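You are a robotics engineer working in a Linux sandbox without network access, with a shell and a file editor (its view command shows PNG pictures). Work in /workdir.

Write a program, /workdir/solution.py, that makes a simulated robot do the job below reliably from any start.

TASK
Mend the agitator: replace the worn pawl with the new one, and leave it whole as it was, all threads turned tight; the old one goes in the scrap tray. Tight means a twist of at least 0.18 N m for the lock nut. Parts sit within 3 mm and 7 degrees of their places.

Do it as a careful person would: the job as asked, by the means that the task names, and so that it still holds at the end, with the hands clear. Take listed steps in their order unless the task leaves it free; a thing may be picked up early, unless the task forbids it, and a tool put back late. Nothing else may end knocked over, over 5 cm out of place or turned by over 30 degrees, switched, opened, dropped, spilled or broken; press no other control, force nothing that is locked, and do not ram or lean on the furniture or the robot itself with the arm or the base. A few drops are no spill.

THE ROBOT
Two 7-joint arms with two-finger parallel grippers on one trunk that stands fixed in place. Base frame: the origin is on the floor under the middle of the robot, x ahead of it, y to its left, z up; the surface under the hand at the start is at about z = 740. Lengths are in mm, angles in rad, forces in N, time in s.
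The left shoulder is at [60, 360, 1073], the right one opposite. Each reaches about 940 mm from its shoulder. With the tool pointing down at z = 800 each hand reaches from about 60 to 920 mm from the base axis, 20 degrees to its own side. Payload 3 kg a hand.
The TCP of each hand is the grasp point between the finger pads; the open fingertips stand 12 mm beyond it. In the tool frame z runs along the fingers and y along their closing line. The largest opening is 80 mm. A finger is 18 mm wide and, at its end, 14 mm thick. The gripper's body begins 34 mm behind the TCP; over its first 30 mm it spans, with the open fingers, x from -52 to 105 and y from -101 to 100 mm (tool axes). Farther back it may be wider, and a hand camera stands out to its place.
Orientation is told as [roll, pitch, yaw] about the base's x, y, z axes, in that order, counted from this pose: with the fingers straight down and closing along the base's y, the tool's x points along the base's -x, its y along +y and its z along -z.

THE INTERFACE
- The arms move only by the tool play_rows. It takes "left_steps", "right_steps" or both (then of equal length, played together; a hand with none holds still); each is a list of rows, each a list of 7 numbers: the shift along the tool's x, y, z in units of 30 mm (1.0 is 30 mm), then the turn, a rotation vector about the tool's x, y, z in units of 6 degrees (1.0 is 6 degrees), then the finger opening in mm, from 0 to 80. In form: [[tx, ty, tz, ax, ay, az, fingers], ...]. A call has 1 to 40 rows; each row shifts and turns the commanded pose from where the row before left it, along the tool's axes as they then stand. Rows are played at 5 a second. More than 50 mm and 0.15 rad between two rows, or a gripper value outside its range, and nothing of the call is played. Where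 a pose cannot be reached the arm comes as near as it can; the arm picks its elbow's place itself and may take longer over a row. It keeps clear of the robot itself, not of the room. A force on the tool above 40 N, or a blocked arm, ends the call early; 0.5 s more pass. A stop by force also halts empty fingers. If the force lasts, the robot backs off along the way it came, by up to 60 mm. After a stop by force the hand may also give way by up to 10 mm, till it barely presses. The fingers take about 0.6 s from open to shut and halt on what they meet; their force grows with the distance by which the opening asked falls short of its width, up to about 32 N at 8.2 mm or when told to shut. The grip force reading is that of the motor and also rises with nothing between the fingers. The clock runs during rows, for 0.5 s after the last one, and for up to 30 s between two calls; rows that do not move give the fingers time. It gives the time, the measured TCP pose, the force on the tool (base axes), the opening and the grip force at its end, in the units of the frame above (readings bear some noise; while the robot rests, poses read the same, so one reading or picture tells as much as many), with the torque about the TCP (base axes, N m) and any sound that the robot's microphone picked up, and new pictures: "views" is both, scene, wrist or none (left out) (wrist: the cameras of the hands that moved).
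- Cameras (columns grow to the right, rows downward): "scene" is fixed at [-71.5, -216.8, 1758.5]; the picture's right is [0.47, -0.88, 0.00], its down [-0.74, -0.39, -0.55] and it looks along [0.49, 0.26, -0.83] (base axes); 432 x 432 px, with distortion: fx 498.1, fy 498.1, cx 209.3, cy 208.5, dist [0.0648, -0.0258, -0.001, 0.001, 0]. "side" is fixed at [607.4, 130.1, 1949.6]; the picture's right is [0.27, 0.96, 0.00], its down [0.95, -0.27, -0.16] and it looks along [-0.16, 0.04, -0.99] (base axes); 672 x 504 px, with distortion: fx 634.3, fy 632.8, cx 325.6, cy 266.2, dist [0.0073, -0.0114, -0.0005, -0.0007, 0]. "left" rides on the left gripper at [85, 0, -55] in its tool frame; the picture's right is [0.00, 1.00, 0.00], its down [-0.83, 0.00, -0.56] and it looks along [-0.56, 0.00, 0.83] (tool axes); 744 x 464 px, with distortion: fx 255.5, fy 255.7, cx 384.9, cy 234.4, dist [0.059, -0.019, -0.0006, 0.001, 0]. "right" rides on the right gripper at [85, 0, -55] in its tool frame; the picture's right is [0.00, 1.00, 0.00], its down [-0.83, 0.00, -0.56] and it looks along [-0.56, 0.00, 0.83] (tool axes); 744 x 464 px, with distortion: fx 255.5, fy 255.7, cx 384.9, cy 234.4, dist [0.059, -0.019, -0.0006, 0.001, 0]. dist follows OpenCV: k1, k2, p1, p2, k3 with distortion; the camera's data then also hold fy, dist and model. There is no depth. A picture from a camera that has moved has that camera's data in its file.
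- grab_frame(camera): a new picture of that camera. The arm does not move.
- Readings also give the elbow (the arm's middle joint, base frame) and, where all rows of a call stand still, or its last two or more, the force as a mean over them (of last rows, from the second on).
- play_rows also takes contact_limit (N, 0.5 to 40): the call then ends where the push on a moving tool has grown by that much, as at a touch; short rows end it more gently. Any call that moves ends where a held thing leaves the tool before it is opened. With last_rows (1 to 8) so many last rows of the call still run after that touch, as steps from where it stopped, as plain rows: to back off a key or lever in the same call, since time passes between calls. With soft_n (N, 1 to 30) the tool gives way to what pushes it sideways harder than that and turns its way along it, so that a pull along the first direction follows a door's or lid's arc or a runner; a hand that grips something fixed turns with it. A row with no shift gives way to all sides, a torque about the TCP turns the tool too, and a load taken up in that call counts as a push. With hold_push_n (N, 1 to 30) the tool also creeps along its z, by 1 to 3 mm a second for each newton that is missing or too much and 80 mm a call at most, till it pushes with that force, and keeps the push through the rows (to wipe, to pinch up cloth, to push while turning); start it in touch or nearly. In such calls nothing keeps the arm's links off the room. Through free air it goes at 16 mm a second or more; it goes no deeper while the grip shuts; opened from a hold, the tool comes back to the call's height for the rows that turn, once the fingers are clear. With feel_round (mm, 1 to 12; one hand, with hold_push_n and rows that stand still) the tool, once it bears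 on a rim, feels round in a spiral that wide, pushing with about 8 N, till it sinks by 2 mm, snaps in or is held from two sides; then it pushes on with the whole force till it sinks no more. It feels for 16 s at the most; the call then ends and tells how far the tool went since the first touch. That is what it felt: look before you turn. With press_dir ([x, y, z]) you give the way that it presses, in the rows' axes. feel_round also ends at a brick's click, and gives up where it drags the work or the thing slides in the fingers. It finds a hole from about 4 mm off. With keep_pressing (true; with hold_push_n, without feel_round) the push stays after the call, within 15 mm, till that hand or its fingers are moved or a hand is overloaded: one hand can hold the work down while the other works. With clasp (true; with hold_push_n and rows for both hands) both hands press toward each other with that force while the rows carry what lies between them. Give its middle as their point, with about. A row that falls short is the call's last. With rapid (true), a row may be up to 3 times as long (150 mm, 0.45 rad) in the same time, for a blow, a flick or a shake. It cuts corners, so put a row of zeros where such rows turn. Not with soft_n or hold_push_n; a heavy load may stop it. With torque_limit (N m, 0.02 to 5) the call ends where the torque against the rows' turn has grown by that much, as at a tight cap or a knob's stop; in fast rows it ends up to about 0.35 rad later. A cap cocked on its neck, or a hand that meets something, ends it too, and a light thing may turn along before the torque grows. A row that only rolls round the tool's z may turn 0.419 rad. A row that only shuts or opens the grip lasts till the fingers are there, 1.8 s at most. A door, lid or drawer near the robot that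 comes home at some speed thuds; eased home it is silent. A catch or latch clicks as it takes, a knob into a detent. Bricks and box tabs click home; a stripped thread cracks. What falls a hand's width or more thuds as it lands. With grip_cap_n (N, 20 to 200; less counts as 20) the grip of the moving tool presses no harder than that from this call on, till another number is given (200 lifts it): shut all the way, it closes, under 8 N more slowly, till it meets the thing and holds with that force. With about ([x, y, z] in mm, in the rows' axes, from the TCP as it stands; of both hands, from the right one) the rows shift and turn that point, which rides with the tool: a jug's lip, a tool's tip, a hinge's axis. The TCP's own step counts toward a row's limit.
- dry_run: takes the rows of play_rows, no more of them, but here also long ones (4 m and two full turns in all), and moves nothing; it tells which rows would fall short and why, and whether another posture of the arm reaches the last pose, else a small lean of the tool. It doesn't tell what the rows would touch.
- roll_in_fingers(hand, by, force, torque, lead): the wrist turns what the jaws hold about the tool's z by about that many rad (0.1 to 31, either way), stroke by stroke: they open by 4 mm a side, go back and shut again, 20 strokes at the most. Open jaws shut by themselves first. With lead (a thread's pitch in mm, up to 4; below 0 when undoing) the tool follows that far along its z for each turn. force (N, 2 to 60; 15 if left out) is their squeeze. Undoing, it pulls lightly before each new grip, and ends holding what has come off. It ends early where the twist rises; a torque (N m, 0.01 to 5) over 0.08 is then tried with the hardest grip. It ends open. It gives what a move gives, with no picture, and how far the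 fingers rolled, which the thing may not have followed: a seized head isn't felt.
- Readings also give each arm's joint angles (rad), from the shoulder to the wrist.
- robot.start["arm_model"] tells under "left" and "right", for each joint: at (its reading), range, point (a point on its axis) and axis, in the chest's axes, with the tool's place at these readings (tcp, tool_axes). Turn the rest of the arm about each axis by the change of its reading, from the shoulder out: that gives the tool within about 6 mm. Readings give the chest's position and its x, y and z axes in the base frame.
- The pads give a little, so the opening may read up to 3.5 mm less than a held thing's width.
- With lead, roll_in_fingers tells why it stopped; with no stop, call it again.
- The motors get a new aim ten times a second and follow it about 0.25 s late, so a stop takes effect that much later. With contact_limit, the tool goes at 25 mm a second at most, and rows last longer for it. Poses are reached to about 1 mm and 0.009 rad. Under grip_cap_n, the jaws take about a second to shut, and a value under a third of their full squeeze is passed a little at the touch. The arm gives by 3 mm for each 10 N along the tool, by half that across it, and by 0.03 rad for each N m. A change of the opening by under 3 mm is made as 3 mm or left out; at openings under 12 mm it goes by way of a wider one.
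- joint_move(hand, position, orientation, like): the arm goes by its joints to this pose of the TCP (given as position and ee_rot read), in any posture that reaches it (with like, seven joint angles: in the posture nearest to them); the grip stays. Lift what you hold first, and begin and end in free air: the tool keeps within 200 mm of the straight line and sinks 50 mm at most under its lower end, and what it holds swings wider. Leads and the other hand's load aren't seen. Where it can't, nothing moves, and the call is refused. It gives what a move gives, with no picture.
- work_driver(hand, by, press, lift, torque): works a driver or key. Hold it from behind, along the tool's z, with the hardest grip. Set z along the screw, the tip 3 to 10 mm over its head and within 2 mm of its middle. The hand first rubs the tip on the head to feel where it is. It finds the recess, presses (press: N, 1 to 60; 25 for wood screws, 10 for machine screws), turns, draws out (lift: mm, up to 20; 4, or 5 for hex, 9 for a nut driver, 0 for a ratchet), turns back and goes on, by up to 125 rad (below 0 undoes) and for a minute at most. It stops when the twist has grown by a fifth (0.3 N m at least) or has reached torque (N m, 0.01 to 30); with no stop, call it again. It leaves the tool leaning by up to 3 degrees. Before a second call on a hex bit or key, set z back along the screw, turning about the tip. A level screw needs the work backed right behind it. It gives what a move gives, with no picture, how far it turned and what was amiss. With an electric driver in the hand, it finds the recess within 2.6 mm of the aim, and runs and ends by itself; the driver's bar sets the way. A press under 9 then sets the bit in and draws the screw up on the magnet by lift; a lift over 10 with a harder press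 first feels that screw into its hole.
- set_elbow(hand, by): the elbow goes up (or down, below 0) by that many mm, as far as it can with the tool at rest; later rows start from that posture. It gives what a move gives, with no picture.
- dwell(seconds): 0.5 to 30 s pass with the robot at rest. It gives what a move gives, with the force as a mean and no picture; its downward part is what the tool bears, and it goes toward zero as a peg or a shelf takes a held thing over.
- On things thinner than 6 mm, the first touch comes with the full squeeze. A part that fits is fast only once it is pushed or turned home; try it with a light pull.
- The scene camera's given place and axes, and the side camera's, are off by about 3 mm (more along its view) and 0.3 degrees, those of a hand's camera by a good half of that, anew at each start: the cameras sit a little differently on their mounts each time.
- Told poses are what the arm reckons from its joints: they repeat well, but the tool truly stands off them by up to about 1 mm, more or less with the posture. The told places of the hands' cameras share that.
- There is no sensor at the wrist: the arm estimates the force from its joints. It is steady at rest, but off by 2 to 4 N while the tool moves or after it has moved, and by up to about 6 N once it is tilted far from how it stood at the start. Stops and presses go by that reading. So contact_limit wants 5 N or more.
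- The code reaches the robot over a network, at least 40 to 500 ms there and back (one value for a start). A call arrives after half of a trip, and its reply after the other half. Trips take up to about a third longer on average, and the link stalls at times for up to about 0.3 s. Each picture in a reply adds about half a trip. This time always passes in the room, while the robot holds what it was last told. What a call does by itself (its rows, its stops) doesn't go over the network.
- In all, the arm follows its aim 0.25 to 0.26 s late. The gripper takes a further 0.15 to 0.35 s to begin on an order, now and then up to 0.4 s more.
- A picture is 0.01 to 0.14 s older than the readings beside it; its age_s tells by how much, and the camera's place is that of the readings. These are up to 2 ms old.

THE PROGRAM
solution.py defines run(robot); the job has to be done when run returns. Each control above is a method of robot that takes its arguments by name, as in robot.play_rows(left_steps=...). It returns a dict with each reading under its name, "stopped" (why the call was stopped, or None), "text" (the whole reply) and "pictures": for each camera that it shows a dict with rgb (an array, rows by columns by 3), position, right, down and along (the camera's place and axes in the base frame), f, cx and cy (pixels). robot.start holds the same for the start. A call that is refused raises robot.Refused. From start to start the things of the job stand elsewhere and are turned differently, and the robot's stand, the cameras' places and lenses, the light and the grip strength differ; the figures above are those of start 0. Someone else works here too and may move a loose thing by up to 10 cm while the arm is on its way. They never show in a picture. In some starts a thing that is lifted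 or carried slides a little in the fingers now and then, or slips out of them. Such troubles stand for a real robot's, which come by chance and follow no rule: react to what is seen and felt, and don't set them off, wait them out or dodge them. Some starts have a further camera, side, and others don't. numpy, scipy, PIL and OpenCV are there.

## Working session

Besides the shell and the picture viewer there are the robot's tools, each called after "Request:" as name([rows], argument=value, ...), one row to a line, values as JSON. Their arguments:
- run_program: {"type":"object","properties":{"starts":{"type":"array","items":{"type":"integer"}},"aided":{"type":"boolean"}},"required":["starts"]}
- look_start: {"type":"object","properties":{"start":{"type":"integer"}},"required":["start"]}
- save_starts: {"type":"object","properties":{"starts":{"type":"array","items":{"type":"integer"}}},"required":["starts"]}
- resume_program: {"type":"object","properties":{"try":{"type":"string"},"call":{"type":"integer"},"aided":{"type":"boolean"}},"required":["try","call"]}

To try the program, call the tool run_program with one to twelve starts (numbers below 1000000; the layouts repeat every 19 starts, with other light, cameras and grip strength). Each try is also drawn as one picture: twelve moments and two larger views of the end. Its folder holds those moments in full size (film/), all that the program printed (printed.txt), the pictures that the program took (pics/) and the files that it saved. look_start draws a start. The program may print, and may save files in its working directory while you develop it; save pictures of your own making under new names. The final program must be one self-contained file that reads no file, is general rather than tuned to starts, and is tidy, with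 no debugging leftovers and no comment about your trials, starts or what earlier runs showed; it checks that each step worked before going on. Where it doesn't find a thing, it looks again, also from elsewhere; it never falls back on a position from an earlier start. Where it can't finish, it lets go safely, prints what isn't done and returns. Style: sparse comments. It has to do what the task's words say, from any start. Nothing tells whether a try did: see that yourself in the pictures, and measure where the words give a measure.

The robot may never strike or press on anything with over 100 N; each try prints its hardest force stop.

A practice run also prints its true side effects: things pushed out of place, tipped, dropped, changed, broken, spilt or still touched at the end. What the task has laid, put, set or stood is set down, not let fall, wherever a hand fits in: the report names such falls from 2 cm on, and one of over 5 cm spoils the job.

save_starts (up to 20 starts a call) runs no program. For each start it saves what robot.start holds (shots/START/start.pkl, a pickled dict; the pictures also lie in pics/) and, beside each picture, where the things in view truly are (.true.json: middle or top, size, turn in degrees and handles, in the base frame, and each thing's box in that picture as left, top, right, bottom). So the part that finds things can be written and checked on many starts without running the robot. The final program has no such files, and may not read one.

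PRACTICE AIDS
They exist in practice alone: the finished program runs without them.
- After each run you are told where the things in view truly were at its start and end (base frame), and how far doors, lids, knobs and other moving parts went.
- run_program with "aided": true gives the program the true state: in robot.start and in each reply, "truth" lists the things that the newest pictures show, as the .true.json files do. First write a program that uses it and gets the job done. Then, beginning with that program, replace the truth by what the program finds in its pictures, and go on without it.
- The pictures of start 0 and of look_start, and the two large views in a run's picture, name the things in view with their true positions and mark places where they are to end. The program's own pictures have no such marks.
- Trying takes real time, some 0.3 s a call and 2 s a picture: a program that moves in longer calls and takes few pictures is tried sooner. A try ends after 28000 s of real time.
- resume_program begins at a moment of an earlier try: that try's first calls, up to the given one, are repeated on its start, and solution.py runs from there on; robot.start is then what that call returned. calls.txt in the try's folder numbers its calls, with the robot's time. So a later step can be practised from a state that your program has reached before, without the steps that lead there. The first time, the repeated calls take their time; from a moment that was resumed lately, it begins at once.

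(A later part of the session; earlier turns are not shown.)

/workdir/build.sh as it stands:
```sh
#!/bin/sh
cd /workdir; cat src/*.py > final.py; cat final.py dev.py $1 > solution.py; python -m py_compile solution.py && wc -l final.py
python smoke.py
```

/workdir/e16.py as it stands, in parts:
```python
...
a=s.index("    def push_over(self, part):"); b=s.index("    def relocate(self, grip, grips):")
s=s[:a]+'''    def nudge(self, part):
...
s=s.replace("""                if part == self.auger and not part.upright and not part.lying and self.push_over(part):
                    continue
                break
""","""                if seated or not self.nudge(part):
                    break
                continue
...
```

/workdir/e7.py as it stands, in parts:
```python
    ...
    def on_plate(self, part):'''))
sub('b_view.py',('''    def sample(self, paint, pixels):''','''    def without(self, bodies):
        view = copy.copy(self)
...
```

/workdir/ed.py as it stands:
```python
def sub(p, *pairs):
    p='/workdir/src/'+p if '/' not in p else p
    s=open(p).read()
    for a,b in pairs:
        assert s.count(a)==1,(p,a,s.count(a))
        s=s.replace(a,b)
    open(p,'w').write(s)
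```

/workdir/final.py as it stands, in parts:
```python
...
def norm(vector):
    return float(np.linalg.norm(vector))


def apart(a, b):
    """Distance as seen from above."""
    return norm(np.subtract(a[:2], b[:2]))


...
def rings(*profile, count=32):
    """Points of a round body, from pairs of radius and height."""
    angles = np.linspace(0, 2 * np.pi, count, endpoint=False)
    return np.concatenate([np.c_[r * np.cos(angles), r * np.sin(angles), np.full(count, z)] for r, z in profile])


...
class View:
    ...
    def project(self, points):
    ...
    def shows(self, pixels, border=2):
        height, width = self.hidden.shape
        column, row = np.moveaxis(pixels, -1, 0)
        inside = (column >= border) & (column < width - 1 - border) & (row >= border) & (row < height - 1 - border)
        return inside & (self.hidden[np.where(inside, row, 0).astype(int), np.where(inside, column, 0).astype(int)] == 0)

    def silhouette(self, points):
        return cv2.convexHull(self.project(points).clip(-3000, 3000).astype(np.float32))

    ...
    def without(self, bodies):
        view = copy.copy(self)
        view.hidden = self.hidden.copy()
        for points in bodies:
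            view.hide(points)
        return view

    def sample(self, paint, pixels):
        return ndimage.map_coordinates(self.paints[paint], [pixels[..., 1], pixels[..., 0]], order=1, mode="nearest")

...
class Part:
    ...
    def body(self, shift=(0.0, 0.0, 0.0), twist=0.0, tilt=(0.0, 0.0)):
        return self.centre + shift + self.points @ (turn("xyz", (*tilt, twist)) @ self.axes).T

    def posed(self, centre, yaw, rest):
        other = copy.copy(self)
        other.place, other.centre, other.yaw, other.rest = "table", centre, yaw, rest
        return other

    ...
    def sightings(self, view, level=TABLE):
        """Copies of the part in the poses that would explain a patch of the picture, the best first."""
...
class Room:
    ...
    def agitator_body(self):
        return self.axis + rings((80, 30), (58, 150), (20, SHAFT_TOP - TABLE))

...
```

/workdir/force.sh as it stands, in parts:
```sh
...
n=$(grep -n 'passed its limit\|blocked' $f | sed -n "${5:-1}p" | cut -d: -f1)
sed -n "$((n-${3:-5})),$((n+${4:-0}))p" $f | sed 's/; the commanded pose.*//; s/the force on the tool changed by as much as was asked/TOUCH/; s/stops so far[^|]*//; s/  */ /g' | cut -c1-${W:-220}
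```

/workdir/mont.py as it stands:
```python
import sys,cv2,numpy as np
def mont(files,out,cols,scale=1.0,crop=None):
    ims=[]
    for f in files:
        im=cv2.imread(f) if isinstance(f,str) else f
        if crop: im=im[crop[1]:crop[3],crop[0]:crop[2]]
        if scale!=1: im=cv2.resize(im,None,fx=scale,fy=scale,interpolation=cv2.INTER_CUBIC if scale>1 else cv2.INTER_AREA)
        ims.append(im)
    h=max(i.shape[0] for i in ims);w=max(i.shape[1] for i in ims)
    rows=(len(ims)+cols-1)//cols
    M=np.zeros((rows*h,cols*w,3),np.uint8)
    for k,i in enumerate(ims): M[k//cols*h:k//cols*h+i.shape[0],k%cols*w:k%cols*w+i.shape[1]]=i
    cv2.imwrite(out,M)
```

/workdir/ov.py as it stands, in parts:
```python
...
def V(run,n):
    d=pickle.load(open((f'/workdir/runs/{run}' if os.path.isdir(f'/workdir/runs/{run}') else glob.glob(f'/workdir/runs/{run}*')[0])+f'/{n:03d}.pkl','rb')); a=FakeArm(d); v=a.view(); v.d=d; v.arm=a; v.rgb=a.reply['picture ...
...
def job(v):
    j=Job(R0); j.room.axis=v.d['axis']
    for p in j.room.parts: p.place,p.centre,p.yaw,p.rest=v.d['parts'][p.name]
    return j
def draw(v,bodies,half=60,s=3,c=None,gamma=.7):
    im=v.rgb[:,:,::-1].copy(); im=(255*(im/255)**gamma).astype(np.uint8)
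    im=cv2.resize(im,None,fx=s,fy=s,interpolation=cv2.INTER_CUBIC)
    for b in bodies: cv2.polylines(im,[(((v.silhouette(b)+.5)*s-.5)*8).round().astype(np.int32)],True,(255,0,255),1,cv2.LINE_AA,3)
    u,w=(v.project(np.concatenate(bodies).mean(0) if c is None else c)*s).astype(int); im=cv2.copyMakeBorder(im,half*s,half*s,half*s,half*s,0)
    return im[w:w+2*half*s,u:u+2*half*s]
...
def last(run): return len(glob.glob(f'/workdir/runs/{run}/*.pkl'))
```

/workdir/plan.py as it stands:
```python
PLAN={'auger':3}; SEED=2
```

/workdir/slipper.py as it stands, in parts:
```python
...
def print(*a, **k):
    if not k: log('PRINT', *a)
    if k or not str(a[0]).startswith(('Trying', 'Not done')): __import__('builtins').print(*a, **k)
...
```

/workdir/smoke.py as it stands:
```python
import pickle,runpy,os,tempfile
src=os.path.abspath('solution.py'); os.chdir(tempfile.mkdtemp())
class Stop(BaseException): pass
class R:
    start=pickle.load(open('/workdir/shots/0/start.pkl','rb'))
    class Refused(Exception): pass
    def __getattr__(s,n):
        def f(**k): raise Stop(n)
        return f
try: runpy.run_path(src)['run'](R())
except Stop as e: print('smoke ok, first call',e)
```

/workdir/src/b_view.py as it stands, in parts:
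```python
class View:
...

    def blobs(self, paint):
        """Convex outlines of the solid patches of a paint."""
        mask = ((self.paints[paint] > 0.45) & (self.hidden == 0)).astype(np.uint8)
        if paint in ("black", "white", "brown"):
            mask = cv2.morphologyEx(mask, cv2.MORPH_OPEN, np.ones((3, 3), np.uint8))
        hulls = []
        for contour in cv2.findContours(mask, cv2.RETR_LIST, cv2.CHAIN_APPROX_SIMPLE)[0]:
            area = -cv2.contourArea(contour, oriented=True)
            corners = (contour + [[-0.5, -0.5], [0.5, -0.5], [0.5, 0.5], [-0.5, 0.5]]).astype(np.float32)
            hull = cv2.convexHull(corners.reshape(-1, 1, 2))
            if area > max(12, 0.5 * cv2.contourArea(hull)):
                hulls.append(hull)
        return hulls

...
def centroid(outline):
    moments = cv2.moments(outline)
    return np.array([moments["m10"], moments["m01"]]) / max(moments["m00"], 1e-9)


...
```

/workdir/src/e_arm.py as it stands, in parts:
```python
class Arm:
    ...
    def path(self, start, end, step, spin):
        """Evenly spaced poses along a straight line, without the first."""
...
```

```bash
cd /workdir && grep -B3 -A1 "passed its limit" runs/035_start95/log.txt | sed 's/; the commanded pose.*//; s/  */ /g; s/stops so far[^|]*|//' | cut -c1-280; grep -E "^\* (examine|miss|search|relocate|inspect|close_on|track lock)|truth lock|^!! travel" runs/035_start91/log.txt | sed 's/  */ /g; s/(.*cpu)//' | awk '/Dropped/{f=1} f' | cut -c1-150 | head -70
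```

```text
 #52 274s l play [509.7 449.7 794. ] y30 l0 w29.2 F[-2.1 -0.2 -0.6] q[-0.2 0.3 -0. 2.5 0. 0.3 0.3] {'views': 'wrist'} 
 truth lock nut [510.0, 450.0, 790.0] -58.0 0
 pic 11 inhand err [-0.4 0.1 -2.4] tilt 0
 #53 278s l play [510. 449.9 752.1] y30 l0 w29.2 F[-2.1 0.2 2.8] q[-0.2 0.5 -0. 2.5 0. 0.2 0.3] {'contact_limit': 6}  stopped in row 11 (left hand): the force on the tool passed its limit at 40 N (the readings are from after the stop)
 #54 279s l play [510. 449.8 752.1] y30 l0 w53.4 F[-1.4 -0.2 0.8] q[-0.2 0.5 -0. 2.5 0. 0.2 0.3] stops so far: 1, the hardest at 40 N
!! travel Dropped the lock nut slipped out of the fingers
* track lock nut table [560.8 337.4 748. ] yaw 0 tilt 0 ERR [ -99.2 127.4 -189. ] 90 ttilt 0
* search DONE True ['lock nut'] t=306.5 
* miss DONE ['lock nut'] t=323.3 
* examine False tumbled True pic 19 lock nut lost [561.5 332.6 748. ] yaw 0 tilt 0 ERR [ -98.5 122.6 -189. ] 90 ttilt 0 
* track lock nut table [559.7 338.4 755.2] yaw 140 tilt 90 ERR [-100.3 128.4 -181.8] -130 ttilt 0
* search DONE True ['lock nut'] t=382.5 
* track lock nut table [561.9 331.8 748. ] yaw 140 tilt 0 ERR [ -98.1 121.8 -189. ] -130 ttilt 0
* miss DONE ['lock nut'] t=393.4 
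* examine False tumbled True pic 30 lock nut lost [561.9 331.8 748. ] yaw 140 tilt 0 ERR [ -98.1 121.8 -189. ] -130 ttilt 0 
* search DONE False ['lock nut'] t=484.2 
* miss DONE ['lock nut'] t=495.0 
* inspect False left yaw 0 lean 0 lock nut seat [659.3 210.1 943.6] yaw 0 tilt 0 ERR [-0.7 0.1 6.6] 90 ttilt 0 
* miss DONE ['lock nut'] t=500.6 
* inspect False left yaw 0 lean 0 lock nut lost [659.3 210.1 943.6] yaw 0 tilt 0 ERR [-0.7 0.1 6.6] 90 ttilt 0 
* track lock nut table [561.3 107.5 755.2] yaw 280 tilt 90 ERR [ -98.7 -102.5 -181.8] 10 ttilt 0
* search DONE True ['lock nut'] t=550.5 
* miss DONE ['lock nut'] t=569.0 
* examine False tumbled True pic 54 lock nut lost [561.3 107.5 755.2] yaw 280 tilt 90 ERR [ -98.7 -102.5 -181.8] 10 ttilt 0 
* track lock nut table [559.4 156.6 755.2] yaw 20 tilt 90 ERR [-100.6 -53.4 -181.8] 110 ttilt 0
* search DONE True ['lock nut'] t=602.7 
* miss DONE ['lock nut'] t=617.6 
* examine False tumbled True pic 60 lock nut lost [559.4 156.6 755.2] yaw 20 tilt 90 ERR [-100.6 -53.4 -181.8] 110 ttilt 0 
* track lock nut table [555.7 116.3 755.2] yaw 20 tilt 90 ERR [-104.3 -93.7 -181.8] 110 ttilt 0
* search DONE True ['lock nut'] t=638.8 
* miss DONE ['lock nut'] t=648.5 
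* examine False tumbled True pic 65 lock nut lost [555.7 116.3 755.2] yaw 20 tilt 90 ERR [-104.3 -93.7 -181.8] 110 ttilt 0 
* track lock nut table [720.4 110. 755.2] yaw 260 tilt 90 ERR [ 60.4 -100. -181.8] -10 ttilt 0
* search DONE True ['lock nut'] t=707.6 
* miss DONE ['lock nut'] t=719.4 
* examine False tumbled True pic 73 lock nut lost [720.4 110. 755.2] yaw 260 tilt 90 ERR [ 60.4 -100. -181.8] -10 ttilt 0 
* track lock nut table [894.6 330.4 755.2] yaw 270 tilt 90 ERR [ 234.6 120.4 -181.8] 0 ttilt 0
* search DONE True ['lock nut'] t=738.7 
* miss DONE ['lock nut'] t=738.7 
* examine False tumbled True pic 76 lock nut lost [894.6 330.4 755.2] yaw 270 tilt 90 ERR [ 234.6 120.4 -181.8] 0 ttilt 0 
* search DONE False ['lock nut'] t=817.1 
* track lock nut table [559.4 334.7 748. ] yaw 270 tilt 0 ERR [-100.6 124.7 -189. ] 0 ttilt 0
* search DONE True ['lock nut'] t=844.2 
* miss DONE ['lock nut'] t=861.0 
* examine False tumbled True pic 90 lock nut lost [562. 331.2 748. ] yaw 270 tilt 0 ERR [ -98. 121.2 -189. ] 0 ttilt 0 
* search DONE True ['lock nut'] t=878.8 
* examine True tumbled True pic 96 lock nut table [563.6 339.3 747.9] yaw 270 tilt 180 ERR [ -96.4 129.3 -189.1] -0 ttilt 0 
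* inspect True left yaw -90 lean -33 lock nut table [563.5 338.5 747.7] yaw 270 tilt 180 ERR [ -96.5 128.5 -189.3] -0 ttilt 0 
* close_on True [ 0.6 -0. 11.9] 
 truth lock nut [481.0, 420.0, 797.0] 174.0 97
* relocate DONE [] t=916.0 
 truth lock nut [479.0, 419.0, 754.0] 179.0 90
* examine True tumbled True pic 102 lock nut table [478.6 418.5 753.6] yaw 90 tilt 90 ERR [-0.4 -0.5 -0.4] -89 ttilt 90 
* inspect True left yaw 89 lean 50 lock nut table [478.6 418.2 753.4] yaw 89 tilt 90 ERR [-0.4 -0.8 -0.6] -90 ttilt 90 
* close_on True [ 1.2 0. 12.7] 
 truth lock nut [599.0, 599.0, 788.0] -175.0 7
* relocate DONE [] t=965.1 
 truth lock nut [598.0, 598.0, 748.0] -177.0 0
* examine True tumbled False pic 108 lock nut table [597.5 597.5 746.2] yaw 59 tilt 0 ERR [-0.5 -0.5 -1.8] -124 ttilt 0 
* inspect True left yaw 59 lean 0 lock nut table [597.6 597.6 746.6] yaw 59 tilt 0 ERR [-0.4 -0.4 -1.4] -124 ttilt 0 
* close_on True [0.4 0. 7.5] 
 truth lock nut [541.0, 420.0, 789.0] -177.0 0
 truth lock nut [542.0, 419.0, 748.0] -177.0 0
* inspect True left yaw 0 lean 0 auger seat [659.3 210.1 883. ] yaw 0 tilt 0 ERR [-0.7 0.1 0. ] 90 ttilt 0 
* close_on True [ 0.2 -0. 40.3] 
* inspect True left yaw 90 lean 43 retainer seat [659.9 209.8 877.3] yaw 0 tilt 0 ERR [-0.1 -0.2 0.3] 90 ttilt 0 
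* close_on True [-5.6 0. 10.5] 
* inspect True right yaw 0 lean -35 worn pawl seat [632.9 211.1 858.7] yaw 180 tilt 0 ERR [-1.1 1.1 0.7] 0 ttilt 0 
* close_on True [ 6.3 0. 12.5] 
* examine True tumbled False pic 126 new pawl table [579.6 -93.1 748.2] yaw -116 tilt 0 ERR [-0.4 0.9 0.2] -1 ttilt 0 
* inspect True left yaw -25 lean 0 new pawl table [579.3 -93.5 748.4] yaw -115 tilt 0 ERR [-0.7 0.5 0.4] -0 ttilt 0 
* close_on True [-0.1 0. 6.1] 
* relocate DONE [] t=1178.2 
* inspect True right yaw 1 lean -35 new pawl table [540.7 0.4 748.9] yaw -179 tilt 0 ERR [-0.3 0.4 0.9] 1 ttilt 0 
* close_on True [ 5.5 0. 12.8] 
```

```bash
cd /workdir && grep -B7 "examine .* pic \(19\|30\|90\|96\) " runs/035_start91/log.txt | grep "measure" | cut -c1-110; cat > t.py <<'E'
from ov import *
ims=[]
for n in (18,19,29,30,89,90,95,96):
    v=V('035_start91',n); j=job(v); a=j.nut.posed(np.array([563.5,338.5,748]),0,j.nut.rests[-1])
    im=draw(v,[a.body()],half=60,s=2); 
    m=(v.paints['black']*255).astype(np.uint8); v.rgb=np.dstack([m]*3); ims+=[im,draw(v,[a.body()],half=60,s=2,gamma=1)]
mont(ims,'v/a.png',8,.8)
E
python t.py
```

```text
* measure pics [95, 96] match 0.94 lock nut table [563.6 339.3 747.9] yaw 270 tilt 180 ERR [ -96.4  129.3 -189
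* measure pics [95, 96] match 0.93 lock nut table [563.5 339.6 742.2] yaw 270 tilt 0 ERR [ -96.5  129.6 -194.8
* measure pics [95, 96] match 0.58 lock nut table [561.9 343.7 747.5] yaw 292 tilt 90 ERR [ -98.1  133.7 -189.
```

View /workdir/v/a.png

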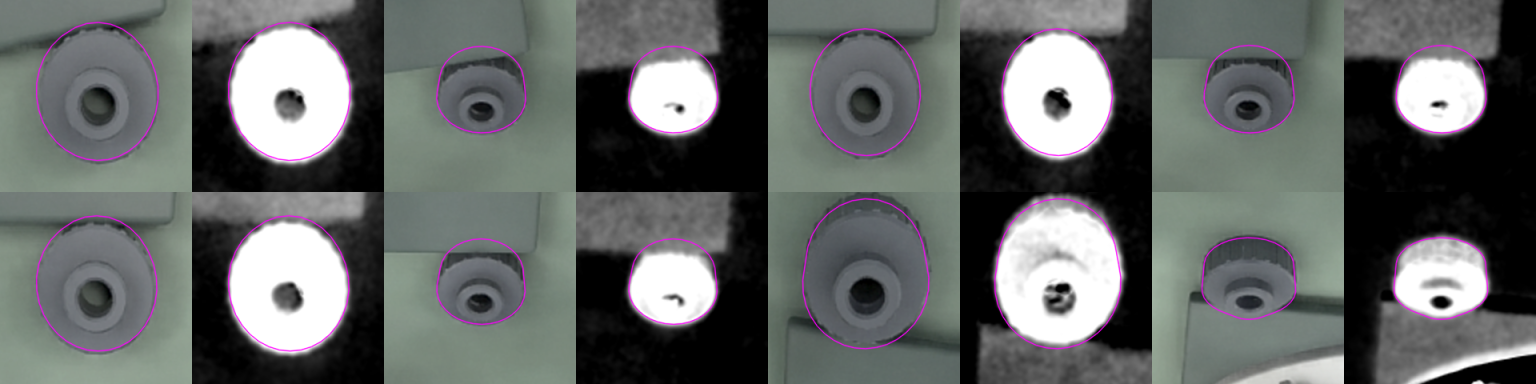

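```bash
cd /workdir && cat > t.py <<'E'
from ov import *
import random
random.seed(1)
rows=[]
for d in sorted(glob.glob('runs/03[345]_*')):
    run=os.path.basename(d); P=[];N=[];S=[]
    for n in range(8,min(last(run),44),2):
        v=V(run,n); j=job(v); A=j.room.axis
        w=v.without([j.room.agitator_body(), A+rings((112,12),(112,20))])
        pts=A+np.array([[x*a,y*b,7] for x in(-1,1) for y in(-1,1) for a,b in((100,100),(108,90),(90,108))])
        px=w.project(pts); s=w.shows(px,4)
        if s.any(): P+=list(w.sample('black',px)[s])
        for p in (j.nut,j.retainer):
            if p.place=='table':
                sil=w.silhouette(p.body())
                if w.shows(w.project(p.body()),4).all():
                    m=cv2.fillConvexPoly(np.zeros_like(w.hidden),sil.round().astype(np.int32),1)>0
                    val=w.paints['black'][m]; 
                    if np.median(val)>.3: N.append((np.percentile(val,85),(val>.8).sum()/max(1,(val>.45).sum()),norm(p.centre-w.origin)))
    N=np.array(N); print(run[4:],'plate',np.percentile(P,[10,50,90]).round(2),'part p85 min',N[:,0].min().round(2),'share',np.percentile(N[:,1],[0,50]).round(2),end=' | ' if len(rows)%2==0 else '\n'); rows.append(1)
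E
python t.py
```

```text
start68 plate [0.29 0.37 0.51] part p85 min 0.9 share [0.3  0.58] | start69 plate [0.35 0.46 0.57] part p85 min 1.0 share [0.62 0.82]
start70 plate [0.23 0.36 0.59] part p85 min 0.84 share [0.21 0.78] | start71 plate [0.33 0.43 0.58] part p85 min 1.0 share [0.6  0.85]
start72 plate [0.24 0.33 0.57] part p85 min 0.9 share [0.36 0.65] | start73 plate [0.14 0.32 0.44] part p85 min 0.91 share [0.63 0.79]
start74 plate [0.28 0.43 0.53] part p85 min 0.76 share [0.26 0.76] | start75 plate [0.28 0.37 0.59] part p85 min 0.95 share [0.62 0.84]
start76 plate [0.25 0.34 0.5 ] part p85 min 1.0 share [0.78 0.79] | start77 plate [0.26 0.32 0.48] part p85 min 0.77 share [0.18 0.36]
start78 plate [0.3  0.38 0.56] part p85 min 0.7 share [0.14 0.69] | start79 plate [0.26 0.4  0.54] part p85 min 1.0 share [0.63 0.73]
start76 plate [0.26 0.37 0.5 ] part p85 min 0.93 share [0.55 0.79] | start80 plate [0.3  0.39 0.52] part p85 min 0.9 share [0.48 0.78]
start81 plate [0.26 0.35 0.55] part p85 min 0.86 share [0.34 0.81] | Traceback (most recent call last):
  File "/workdir/t.py", line 20, in <module>
    N=np.array(N); print(run[4:],'plate',np.percentile(P,[10,50,90]).round(2),'part p85 min',N[:,0].min().round(2),'share',np.percentile(N[:,1],[0,50]).round(2),end=' | ' if len(rows)%2==0 else '\n'); rows.append(1)
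                                                                                             ~^^^^^
IndexError: too many indices for array: array is 1-dimensional, but 2 were indexed
```

```bash
cd /workdir && cat > t.py <<'E'
from ov import *
import time
tot=np.zeros(4); t0=time.time()
for run in ('035_start91','033_start78','033_start77','033_start74','033_start70','035_start96'):
    out=np.zeros(4,int)
    for n in range(8,min(last(run),96 if '91' in run else 44),1 if '91' in run else 2):
        v=V(run,n); j=job(v); w=v.without([j.room.agitator_body()])
        truth=np.array([563.5,338.5,748]) if '91' in run else np.array(v.d['truth'].get('lock nut',[[0,0,0]])[0],float)
        if truth[2]>770: continue
        p=j.nut; p.tumbled=True
        ss=[s for s in p.sightings(w) if j.retainer.place!='table' or apart(s.centre,j.retainer.centre)>30]
        vis=w.shows(w.project(p.posed(truth,0,np.eye(3)).body()),4).all() and norm(truth-w.origin)<800
        out+=[vis, vis and any(apart(s.centre,truth)<20 for s in ss), any(apart(s.centre,truth)>40 for s in ss), 1]
    print(run,'visible,found,false,pics',out)
print(time.time()-t0)
E
python t.py; cat > e21.py <<'E'
from ed import sub
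sub('b_view.py',
('''    def blobs(self, paint):
        """Convex outlines of the solid patches of a paint."""
        mask = ((self.paints[paint] > 0.45) & (self.hidden == 0)).astype(np.uint8)
''','''    def blobs(self, paint):
        """Convex outlines of the solid patches of a paint; black ones have to stand out from the dark base plate."""
        if paint != "black":
            return self.patches(paint, 0.45)
        return [hull for level in (0.45, 0.68) for hull in self.patches(paint, level)
                if self.sample(paint, (hull + centroid(hull)) / 2).max() > 0.68]

    def patches(self, paint, level):
        mask = ((self.paints[paint] > level) & (self.hidden == 0)).astype(np.uint8)
'''))
E
python e21.py && ./build.sh && python t.py
```

```text
035_start91 visible,found,false,pics [62 30 13 88]
033_start78 visible,found,false,pics [ 6  6  0 15]
033_start77 visible,found,false,pics [ 5  5  1 15]
033_start74 visible,found,false,pics [ 5  4  1 16]
033_start70 visible,found,false,pics [ 6  5  0 15]
035_start96 visible,found,false,pics [ 8  8  1 17]
15.652029514312744
1716 final.py
smoke ok, first call joint_move
035_start91 visible,found,false,pics [62 59  3 88]
033_start78 visible,found,false,pics [ 6  6  0 15]
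033_start77 visible,found,false,pics [ 5  5  0 15]
033_start74 visible,found,false,pics [ 5  4  2 16]
033_start70 visible,found,false,pics [ 6  5  0 15]
035_start96 visible,found,false,pics [ 8  8  0 17]
15.429075479507446
```

```bash
cd /workdir && cat slipper.py slips.py drops.py | cut -c1-220; python slips.py 033 034 035 | cut -c1-260
```

```text
RNG, SLIPPED = [None], {}
_hold = Hands.hold
def hold(s, arm, part):
    _hold(s, arm, part)
    rng = RNG[0]; arm.held_at, arm.held_from = NOW[0], arm.position.copy()
    arm.slip_in = rng.uniform(1, 11) if rng.random() < CHANCE.get(part.name, 0) * 0.5 ** SLIPPED.get(part.name, 0) else None
Hands.hold = hold
_play = Arm.play
def play(s, rows, **o):
    if s.load and s.slip_in is not None and not o and any(any(r[:6]) for r in rows):
        k = max(0, int((s.slip_in - (NOW[0] - s.held_at)) / 0.2))
        risen = s.position[2] - s.held_from[2] + sum((s.axes @ r[:3])[2] * 30 for r in rows[:k])
        if k < len(rows) and (risen > 12 or apart(s.position, s.held_from) > 30):
            part, s.load, s.slip_in = s.load, None, None
            SLIPPED[part.name] = SLIPPED.get(part.name, 0) + 1
            s.opening = min(80.0, s.load_width + 10)
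            _play(s, rows[:k] + [r[:6] + [s.opening] for r in (rows[k:] + [s.still()] * 4)[:4]][:40 - k])
            part.centre = s.position + s.axes @ s.load_offset
            s.resync()
            log(f'TOSS {part.name} h={(part.centre - JOB[0].room.axis).round()} t={NOW[0]:.0f}')
            raise Dropped(s, part)
    return _play(s, rows, **o)
Arm.play = play
_take = Job.take
def take(s, part, grips):
    grip = _take(s, part, grips); t = TRUTH.get(NAMES[part.name])
    if part.name in SLIPPED and t: log(f'TAKEN {part.name} ttilt {t[2]} yawerr {wrap(part.yaw - t[1]):.0f} t={NOW[0]:.0f}')
    return grip
Job.take = take
def print(*a, **k):
    if not k: log('PRINT', *a)
    if k or not str(a[0]).startswith(('Trying', 'Not done')): __import__('builtins').print(*a, **k)
_run2 = run
def run(robot):
    RNG[0] = np.random.default_rng(int(abs(robot.start['left_position'][0] * 1000 + robot.start['right_position'][1] * 10)) + SEED)
    _run2(robot)
import glob,re,sys,numpy as np
for f in sorted(sum([glob.glob(f'runs/{r}*/log.txt') for r in sys.argv[1:]],[])):
    L=open(f).read().split('\n'); A=None; tg=0; pg=None
    for i,l in enumerate(L):
        m=re.search(r'truth agitator base \[(.*?)\]',l)
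        if m and A is None: A=np.array(eval(m[1]))*[1,1,0]+[0,0,740]
        m=re.match(r'  #\d+ (\d+)s \w \w+ \[(.*?)\]',l)
        if m: t=int(m[1]); p=np.array(m[2].split(),float)
        if l.startswith('* close_on True'): tg=t; pg=p
        if l.startswith('  #') and 'left the tool' in l:
            nm=next((re.search(r'Dropped the (.*) slipped',x)[1] for x in L[i:i+6] if 'Dropped the' in x),'?')
            key={'cap':'softener cap','auger':'agitator auger','retainer':'pawl retainer'}.get(nm,nm)
            ts=[re.search(r'\[(.*?)\] \S+ (\d+)',x) for x in L[i:i+70] if x.startswith('      truth '+key)]
            land=f'{(np.array(eval(ts[0][1]))-A).round().astype(int)} t{ts[0][2]}' if ts else ''
            print(f[5:-8],nm,'at',(p-A).round().astype(int),f'{t-tg}s after, from',(pg-A).round().astype(int) if pg is not None else '','->',land)
import glob,re,sys,numpy as np
KEY={'cap':'softener cap','auger':'agitator auger','retainer':'pawl retainer'}
for f in sorted(sum([glob.glob(f'runs/{r}*/log.txt') for r in sys.argv[1:]],[])):
    L=open(f).read().split('\n'); A=None; out=[]; key=None
    for i,l in enumerate(L):
        m=re.search(r'truth softener cap \[(.*?)\]',l)
        if m and A is None: A=np.array(eval(m[1]))*[1,1,0]+[0,0,740]
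        m=re.match(r'  #\d+ (\d+)s \w \w+ \[(.*?)\]',l)
        if m: p=np.array(m[2].split(),float)
        nat=l.startswith('  #') and 'left the tool' in l
        if l.startswith('TOSS') or nat:
            nm=next((re.search(r'Dropped the (.*) slipped',x)[1] for x in L[i:i+6] if 'Dropped the' in x),'?'); key=KEY.get(nm,nm)
            ts=[re.search(r'\[(.*?)\] \S+ (\d+)',x) for x in L[i:i+90] if x.startswith('      truth '+key)]
            land=f'{(np.array(eval(ts[0][1]))-A).round().astype(int).tolist()} t{ts[0][2]}' if ts else '?'
            out.append(f'\n   L{i} {"NAT " if nat else ""}{nm} {(p-A).round().astype(int).tolist()} -> {land}:'.replace(', ',','))
        if not out: continue
        m=re.match(r'\* examine (\w+) tumbled (\w+) pic (\d+) (.*?) (table|lost|seat) .* tilt (\d+)(?: ERR \[(.*?)\] (\S+) ttilt (\d+))?',l)
        if m and KEY.get(m[4],m[4])==key:
            if m[5]=='lost': out.append(f'MISS@{m[3]}')
            elif m[1]=='False': out.append(f'?@{m[3]}')
            else: out.append(f'{m[6]}' if m[9] and abs(int(m[6])-int(m[9]))<20 else f'WRONG{m[6]}/{m[9]}@{m[3]}')
        if l.startswith('* close_on False'): out.append('nogrip')
        if l.startswith('* relocate'): out.append('>')
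        if l.startswith('* search DONE False'): out.append('notfound')
        if l.startswith('!! travel Unreach'): out.append('U')
        if 'passed its limit' in l or 'blocked' in l: out.append('FORCE')
        if l.startswith('TAKEN') and key and KEY.get(l.split(' ttilt')[0][6:],l.split(' ttilt')[0][6:])==key:
            out.append('OK' if 'worn' in l or 'ttilt 0 ' in l and ('pawl' not in l or re.search(r'yawerr -?\d ',l)) else 'BAD '+l.strip()); key=None
        if l.startswith(('PRINT Stopped','Traceback','PRINT The hands')): out.append(l.strip()[6:150])
    print(f[5:-8],' '.join(out))
033_start79 auger at [  0   0 237] 4s after, from [  0   0 183] -> 
033_start79 auger at [  0   0 259] 5s after, from [  0   0 184] -> [  0   0 143] t0
033_start79 auger at [-49 500 107] 13s after, from [  0   0 183] -> [-72 518  46] t0
034_start80 cap at [-14  80 263] 3s after, from [-40 210  43] -> [-11 256  30] t180
034_start80 cap at [-12 264  82] 5s after, from [-11 263  40] -> [ -8 274  72] t97
034_start82 cap at [  0   1 278] 4s after, from [  0   0 224] -> [  0   0 213] t0
035_start91 lock nut at [-108  188  119] 198s after, from [ -1   0 202] -> 
035_start92 retainer at [-94 228  98] 2s after, from [-120  290   23] -> [-108  264   10] t0
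035_start96 lock nut at [-114  190   81] 197s after, from [  0   1 202] -> [-71 209   8] t180
035_start96 auger at [ -1   1 246] 4s after, from [  0   0 183] -> [ -1   1 143] t0
```

```bash
cd /workdir && echo "CHANCE={'cap':.4,'lock nut':.4,'auger':.4,'retainer':.4,'worn pawl':.5,'new pawl':.5}; SEED=5" > plan.py && ./build.sh "slipper.py plan.py" && rm -rf runs/02[0-8]* && df -h . | tail -1
```

```text
1716 final.py
smoke ok, first call joint_move
/dev/vda        252G  5.1G   77G   7% /
```

Request:
run_program(starts=[1,3,5,7,8,9,11,13,14,15,17,18], aided=true)

```text
start 1: the program ran to its end; ended at 1564 s after 789 calls; force stops 0; side effects: none; picture: runs/036_start1/film.png
truly, at the start (base frame, mm): new pawl middle [565.0, -59.0, 748.0], turned 7.0 degrees; agitator auger middle [660.0, 160.0, 883.0], turned -90.0 degrees; softener cap middle [660.0, 160.0, 952.0], turned -90.0 degrees; scrap tray top [861.0, -110.0, 744.0], turned -67.0 degrees
truly, at the end (base frame, mm): new pawl middle [565.0, -59.0, 748.0], turned 7.0 degrees; ratchet pawl middle [660.0, 134.0, 858.0], turned -90.0 degrees; ratchet pawl middle [686.0, 160.0, 858.0], turned 0.0 degrees; pawl retainer middle [660.0, 160.0, 877.0], turned -94.0 degrees; agitator auger middle [668.0, 333.0, 786.0], turned 58.0 degrees; lock nut middle [540.0, 360.0, 748.0], turned -128.0 degrees; softener cap middle [621.0, 435.0, 770.0], turned -116.0 degrees; worn pawl middle [634.0, 160.0, 858.0], turned 180.0 degrees; scrap tray top [861.0, -110.0, 744.0], turned -67.0 degrees
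Stopped: the auger could not be found.

start 3: the program ran to its end; ended at 708 s after 328 calls; force stops 0; side effects: none; picture: runs/036_start3/film.png
truly, at the start (base frame, mm): new pawl middle [575.0, 1.0, 748.0], turned 112.0 degrees; agitator auger middle [560.0, 160.0, 883.0], turned -90.0 degrees; softener cap middle [560.0, 160.0, 952.0], turned -90.0 degrees; scrap tray top [503.0, -96.0, 744.0], turned -84.0 degrees; scrap tray middle [503.0, -96.0, 754.0], turned -84.0 degrees
truly, at the end (base frame, mm): new pawl middle [575.0, 1.0, 748.0], turned 112.0 degrees; ratchet pawl middle [560.0, 134.0, 858.0], turned -90.0 degrees; ratchet pawl middle [586.0, 160.0, 858.0], turned 0.0 degrees; ratchet pawl middle [560.0, 186.0, 858.0], turned 90.0 degrees; pawl retainer middle [561.0, 160.0, 877.0], turned -71.0 degrees; agitator auger middle [539.0, 178.0, 928.0], turned -65.0 degrees; lock nut middle [509.0, 509.0, 748.0], turned -122.0 degrees; softener cap middle [540.0, 390.0, 770.0], turned -90.0 degrees; scrap tray top [503.0, -96.0, 744.0], turned -84.0 degrees
Stopped: the auger could not be found.

start 5: the program ran to its end; ended at 976 s after 498 calls; force stops 0; side effects: ag pawl worn on the floor; ag pawl worn was dropped, not set down; picture: runs/036_start5/film.png
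truly, at the start (base frame, mm): new pawl middle [448.0, -94.0, 748.0], turned -163.0 degrees; agitator auger middle [610.0, 210.0, 883.0], turned -90.0 degrees; softener cap middle [610.0, 210.0, 952.0], turned -90.0 degrees; scrap tray top [632.0, -97.0, 744.0], turned 65.0 degrees; scrap tray middle [632.0, -97.0, 754.0], turned 65.0 degrees; agitator base middle [610.0, 210.0, 847.0], turned -90.0 degrees
truly, at the end (base frame, mm): 
Stopped: the worn pawl could not be found.

start 7: the program ran to its end; ended at 1131 s after 620 calls; force stops 0; side effects: ag pawl on the floor; picture: runs/036_start7/film.png
truly, at the start (base frame, mm): new pawl middle [593.0, -22.0, 748.0], turned -7.0 degrees; agitator auger middle [660.0, 310.0, 883.0], turned -90.0 degrees; softener cap middle [660.0, 310.0, 952.0], turned -90.0 degrees; scrap tray top [727.0, 94.0, 744.0], turned -60.0 degrees
truly, at the end (base frame, mm): new pawl middle [-330.0, 549.0, 6.0], turned -6.0 degrees; ratchet pawl middle [660.0, 284.0, 858.0], turned -90.0 degrees; ratchet pawl middle [686.0, 310.0, 858.0], turned 0.0 degrees; ratchet pawl middle [660.0, 336.0, 858.0], turned 90.0 degrees; agitator auger middle [601.0, 690.0, 786.0], turned -90.0 degrees; lock nut middle [539.0, 509.0, 748.0], turned -125.0 degrees; softener cap middle [630.0, 540.0, 770.0], turned -90.0 degrees; worn pawl middle [719.0, 91.0, 752.0], turned -167.0 degrees; scrap tray top [727.0, 94.0, 744.0], turned -60.0 degrees
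Stopped: the new pawl could not be found.

start 8: the program ran to its end; ended at 1696 s after 704 calls; force stops 0; side effects: none; picture: runs/036_start8/film.png
truly, at the start (base frame, mm): new pawl middle [820.0, 2.0, 748.0], turned -148.0 degrees; agitator auger middle [760.0, 210.0, 883.0], turned -90.0 degrees; softener cap middle [760.0, 210.0, 952.0], turned -90.0 degrees; scrap tray top [706.0, -110.0, 744.0], turned -147.0 degrees
truly, at the end (base frame, mm): new pawl middle [734.0, 210.0, 858.0], turned -179.0 degrees; agitator auger middle [760.0, 210.0, 883.0], turned -95.0 degrees; softener cap middle [760.0, 210.0, 952.0], turned -91.0 degrees; worn pawl middle [707.0, -112.0, 750.0], turned 120.0 degrees; scrap tray top [706.0, -110.0, 744.0], turned -147.0 degrees
The agitator is mended.

start 9: the program ran to its end; ended at 750 s after 305 calls; force stops 0; side effects: none; picture: runs/036_start9/film.png
truly, at the start (base frame, mm): new pawl middle [525.0, -64.0, 748.0], turned 104.0 degrees; agitator auger middle [610.0, 160.0, 883.0], turned -90.0 degrees; softener cap middle [610.0, 160.0, 952.0], turned -90.0 degrees; scrap tray top [684.0, -19.0, 744.0], turned -180.0 degrees; agitator base middle [610.0, 160.0, 847.0], turned -90.0 degrees; scrap tray middle [684.0, -19.0, 754.0], turned -180.0 degrees
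truly, at the end (base frame, mm): new pawl middle [525.0, -64.0, 748.0], turned 104.0 degrees; ratchet pawl middle [610.0, 134.0, 858.0], turned -90.0 degrees; ratchet pawl middle [636.0, 160.0, 858.0], turned 0.0 degrees; ratchet pawl middle [610.0, 186.0, 858.0], turned 90.0 degrees; pawl retainer middle [611.0, 160.0, 877.0], turned -90.0 degrees; agitator auger middle [588.0, 177.0, 928.0], turned -62.0 degrees; lock nut middle [661.0, 361.0, 748.0], turned -61.0 degrees; softener cap middle [570.0, 390.0, 770.0], turned -90.0 degrees; worn pawl middle [583.0, 160.0, 858.0], turned 180.0 degrees; scrap tray top [684.0, -19.0, 744.0], turned -180.0 degrees
Stopped: the auger could not be found.

start 11: the program ran to its end; ended at 1145 s after 560 calls; force stops 0; side effects: none; picture: runs/036_start11/film.png
truly, at the start (base frame, mm): new pawl middle [461.0, -107.0, 748.0], turned -176.0 degrees; agitator auger middle [610.0, 210.0, 883.0], turned -90.0 degrees; softener cap middle [610.0, 210.0, 952.0], turned -90.0 degrees; scrap tray top [725.0, -8.0, 744.0], turned -167.0 degrees; scrap tray middle [725.0, -8.0, 754.0], turned -167.0 degrees
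truly, at the end (base frame, mm): new pawl middle [583.0, 210.0, 858.0], turned 179.0 degrees; agitator auger middle [610.0, 210.0, 883.0], turned 64.0 degrees; lock nut middle [509.0, 363.0, 754.0], turned -61.0 degrees; softener cap middle [537.0, 392.0, 769.0], turned -120.0 degrees; worn pawl middle [728.0, -11.0, 752.0], turned -79.0 degrees; scrap tray top [725.0, -8.0, 744.0], turned -167.0 degrees
Stopped: the lock nut could not be gripped.

start 13: the program ran to its end; ended at 1433 s after 674 calls; force stops 0; side effects: none; picture: runs/036_start13/film.png
truly, at the start (base frame, mm): new pawl middle [672.0, -68.0, 748.0], turned 157.0 degrees; agitator auger middle [660.0, 260.0, 883.0], turned -90.0 degrees; softener cap middle [660.0, 260.0, 952.0], turned -90.0 degrees; scrap tray top [609.0, 76.0, 744.0], turned -169.0 degrees
truly, at the end (base frame, mm): new pawl middle [633.0, 261.0, 858.0], turned -180.0 degrees; agitator auger middle [660.0, 260.0, 883.0], turned 167.0 degrees; softener cap middle [660.0, 260.0, 952.0], turned -90.0 degrees; worn pawl middle [612.0, 71.0, 752.0], turned -80.0 degrees; scrap tray top [609.0, 76.0, 744.0], turned -169.0 degrees
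The agitator is mended.

start 14: the program ran to its end; ended at 1176 s after 509 calls; force stops 0; side effects: ag pawl worn was dropped, not set down; picture: runs/036_start14/film.png
truly, at the start (base frame, mm): new pawl middle [400.0, 110.0, 748.0], turned 127.0 degrees; agitator auger middle [560.0, 110.0, 883.0], turned -90.0 degrees; softener cap middle [560.0, 110.0, 952.0], turned -90.0 degrees; scrap tray top [493.0, -198.0, 744.0], turned -52.0 degrees; agitator base middle [560.0, 110.0, 847.0], turned -90.0 degrees; scrap tray middle [493.0, -198.0, 754.0], turned -52.0 degrees
truly, at the end (base frame, mm): new pawl middle [533.0, 110.0, 858.0], turned 180.0 degrees; agitator auger middle [560.0, 110.0, 883.0], turned -89.0 degrees; softener cap middle [560.0, 110.0, 952.0], turned 98.0 degrees; worn pawl middle [492.0, -197.0, 750.0], turned -50.0 degrees; scrap tray top [493.0, -198.0, 744.0], turned -52.0 degrees
The agitator is mended.

start 15: the program ran to its end; ended at 909 s after 468 calls; force stops 0; side effects: ag pawl worn was dropped, not set down; picture: runs/036_start15/film.png
truly, at the start (base frame, mm): new pawl middle [580.0, -94.0, 748.0], turned -115.0 degrees; agitator auger middle [660.0, 210.0, 883.0], turned -90.0 degrees; softener cap middle [660.0, 210.0, 952.0], turned -90.0 degrees; scrap tray top [678.0, -56.0, 744.0], turned -81.0 degrees
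truly, at the end (base frame, mm): new pawl middle [580.0, -94.0, 748.0], turned -115.0 degrees; ratchet pawl middle [660.0, 184.0, 858.0], turned -90.0 degrees; ratchet pawl middle [686.0, 210.0, 858.0], turned 0.0 degrees; ratchet pawl middle [660.0, 236.0, 858.0], turned 90.0 degrees; pawl retainer middle [779.0, 480.0, 750.0], turned -60.0 degrees; agitator auger middle [601.0, 600.0, 786.0], turned -90.0 degrees; lock nut middle [541.0, 419.0, 748.0], turned -121.0 degrees; softener cap middle [631.0, 449.0, 770.0], turned -91.0 degrees; worn pawl middle [171.0, 108.0, 52.0], turned 27.0 degrees; scrap tray top [678.0, -56.0, 744.0], turned -81.0 degrees
Stopped: the worn pawl could not be found.

start 17: the program ran to its end; ended at 1037 s after 499 calls; force stops 0; side effects: ag pawl worn on the floor; ag pawl worn was dropped, not set down; picture: runs/036_start17/film.png
truly, at the start (base frame, mm): new pawl middle [338.0, -19.0, 748.0], turned -95.0 degrees; agitator auger middle [510.0, 160.0, 883.0], turned -90.0 degrees; softener cap middle [510.0, 160.0, 952.0], turned -90.0 degrees; scrap tray top [515.0, -64.0, 744.0], turned -170.0 degrees; scrap tray middle [515.0, -64.0, 754.0], turned -170.0 degrees; leaflet middle [780.0, 552.0, 873.0], turned -83.0 degrees
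truly, at the end (base frame, mm): new pawl middle [338.0, -19.0, 748.0], turned -95.0 degrees; ratchet pawl middle [510.0, 134.0, 858.0], turned -90.0 degrees; ratchet pawl middle [536.0, 160.0, 858.0], turned 0.0 degrees; ratchet pawl middle [510.0, 186.0, 858.0], turned 90.0 degrees; pawl retainer middle [390.0, 419.0, 750.0], turned -120.0 degrees; agitator auger middle [452.0, 631.0, 786.0], turned -90.0 degrees; lock nut middle [510.0, 509.0, 748.0], turned -122.0 degrees; softener cap middle [540.0, 390.0, 770.0], turned -90.0 degrees; scrap tray top [515.0, -64.0, 744.0], turned -170.0 degrees
Stopped: the worn pawl could not be found.

start 18: the program ran to its end; ended at 1280 s after 648 calls; force stops 0; side effects: none; picture: runs/036_start18/film.png
truly, at the start (base frame, mm): new pawl middle [602.0, -135.0, 748.0], turned -130.0 degrees; agitator auger middle [660.0, 110.0, 883.0], turned -90.0 degrees; softener cap middle [660.0, 110.0, 952.0], turned -90.0 degrees; scrap tray top [772.0, -157.0, 744.0], turned -64.0 degrees; scrap tray middle [772.0, -157.0, 754.0], turned -64.0 degrees; agitator base middle [660.0, 110.0, 847.0], turned -90.0 degrees
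truly, at the end (base frame, mm): new pawl middle [634.0, 110.0, 858.0], turned 180.0 degrees; agitator auger middle [660.0, 110.0, 883.0], turned 127.0 degrees; lock nut middle [660.0, 110.0, 937.0], turned -41.0 degrees; softener cap middle [842.0, 789.0, 769.0], turned -120.0 degrees; worn pawl middle [771.0, -159.0, 752.0], turned -160.0 degrees; scrap tray top [772.0, -157.0, 744.0], turned -64.0 degrees
Stopped: the cap could not be found.
```

```bash
cd /workdir && python drops.py 036 | cut -c1-200
```

```text
036_start1 
   L101 auger [0,0,266] -> [-1,0,143] t0: notfound OK 
   L176 auger [-20,119,292] -> [8,173,46] t180: MISS@30 MISS@36 MISS@50 MISS@64 notfound nogrip nogrip MISS@93 notfound MISS@110 MISS@116 MISS@130 MISS@144 notfound nogrip nogrip MISS@173 notfound Sto
036_start11 
   L131 retainer [1,3,208] -> [0,1,137] t0: MISS@27 notfound OK > 
   L464 auger [-8,293,162] -> [-42,339,46] t0: ?@67 0 OK 
   L555 lock nut [-42,128,194] -> [-98,158,14] t90: MISS@82 MISS@86 notfound notfound 90 Stopped: the lock nut could not be gripped.
036_start13 
   L74 lock nut [0,2,248] -> [0,0,204] t0: notfound OK 
   L211 retainer [1,3,232] -> [0,1,137] t0: MISS@29 notfound OK 
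   L379 new pawl [-11,-232,102] -> [5,-295,8] t0: 0 > OK 
   L543 auger [0,1,321] -> [29,188,44] t123: 120 120 120 120 > 120 nogrip 120 
   L765 NAT auger [44,296,71] -> [46,346,44] t121: 120 > ?@105 0 OK
036_start14 
   L169 worn pawl [-66,-311,230] -> [-182,-512,6] t90: 90 OK 
   L273 new pawl [43,-182,45] -> [-23,-135,6] t90: 90 > 90 > 0 OK 
   L572 cap [-4,48,272] -> [10,281,71] t97: WRONG180/0@75 > 90 > 0 OK
036_start15 
   L40 cap [0,1,277] -> [0,0,213] t0: notfound OK 
   L245 worn pawl [-61,0,152] -> [-489,-102,-688] t90: notfound nogrip nogrip notfound notfound nogrip nogrip notfound Stopped: the worn pawl could not be found.
036_start17 
   L180 worn pawl [6,-226,229] -> [190,-377,-734] t90: notfound nogrip nogrip MISS@50 notfound notfound nogrip nogrip notfound Stopped: the worn pawl could not be found.
036_start18 
   L103 auger [-25,148,271] -> [60,290,45] t122: 120 > ?@40 WRONG41/0@43 nogrip 0 OK 
   L506 cap [-3,25,272] -> [182,679,29] t90: MISS@69 notfound notfound MISS@99 notfound notfound Stopped: the cap could not be found.
036_start3 
   L102 auger [-10,96,314] -> [14,24,189] t39: notfound notfound notfound notfound Stopped: the auger could not be found.
036_start5 
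   L42 cap [-18,93,250] -> [-14,229,30] t180: 180 
   L91 NAT lock nut [-100,300,61] -> [-115,266,8] t180: ?@17 180 
   L221 worn pawl [-29,0,151] -> [-26,-1,118] t0: notfound 
   L307 worn pawl [-61,1,152] -> ?: notfound nogrip nogrip notfound notfound nogrip nogrip notfound Stopped: the worn pawl could not be found.
036_start7 
   L74 lock nut [-120,200,54] -> [-121,199,8] t0: 0 
   L149 retainer [0,2,255] -> [0,1,137] t0: MISS@24 MISS@37 notfound OK 
   L332 worn pawl [-61,0,152] -> [-36,1,123] t0: notfound OK U 
   L467 new pawl [-111,-112,106] -> [-97,-185,6] t90: 90 > 0 OK 
   L569 new pawl [-60,-1,232] -> [-990,239,-734] t90: notfound notfound notfound notfound Stopped: the new pawl could not be found.
036_start8 
   L74 lock nut [-131,270,54] -> [-128,270,8] t0: 0 
   L152 retainer [0,3,255] -> [0,1,137] t0: MISS@20 notfound OK 
   L249 worn pawl [-61,0,152] -> [-25,1,119] t57: notfound OK 
   L370 new pawl [-11,-148,168] -> [38,-210,6] t90: 90 > 90 > 180 > 90 > 0 OK 
   L698 auger [0,-1,314] -> [0,0,143] t0: notfound OK 
   L773 auger [1,-1,318] -> [0,0,143] t0: notfound OK 
   L914 NAT cap [-39,211,140] -> [-38,211,30] t0: 0
036_start9 
   L103 auger [-18,96,314] -> [-6,27,189] t41: notfound notfound notfound notfound Stopped: the auger could not be found.
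```

```bash
cd /workdir && cat > t.py <<'E'
from ov import *
ims=[]
for run,ns,name in (('036_start1',(28,29,30,34,36),'agitator auger'),('036_start3',(15,16,17,18,27),'agitator auger'),('036_start11',(last('036_start11')-1,last('036_start11')),'lock nut'),('036_start9',(15,16,17),'agitator auger')):
    t=V(run,last(run)).d['truth'][name]
    for n in ns:
        v=V(run,n); ims.append(draw(v,[np.array(t[0],float)+rings((2,0))],half=140,s=1))
mont(ims,'v/a.png',5,1)
E
python t.py; grep "truth softener cap\|track cap" runs/036_start11/log.txt | tail -4
```

```text
* track cap table [537.5 398.8 770.3] yaw 0 tilt 0 ERR [-3.5 -2.2  1.3] 119 ttilt 90
      truth softener cap [536.0, 390.0, 768.0] -121.0 90
      truth softener cap [537.0, 392.0, 769.0] -120.0 90
* track cap table [531.7 384.8 770.3] yaw 0 tilt 0 ERR [-5.3 -7.2  1.3] 120 ttilt 90
```

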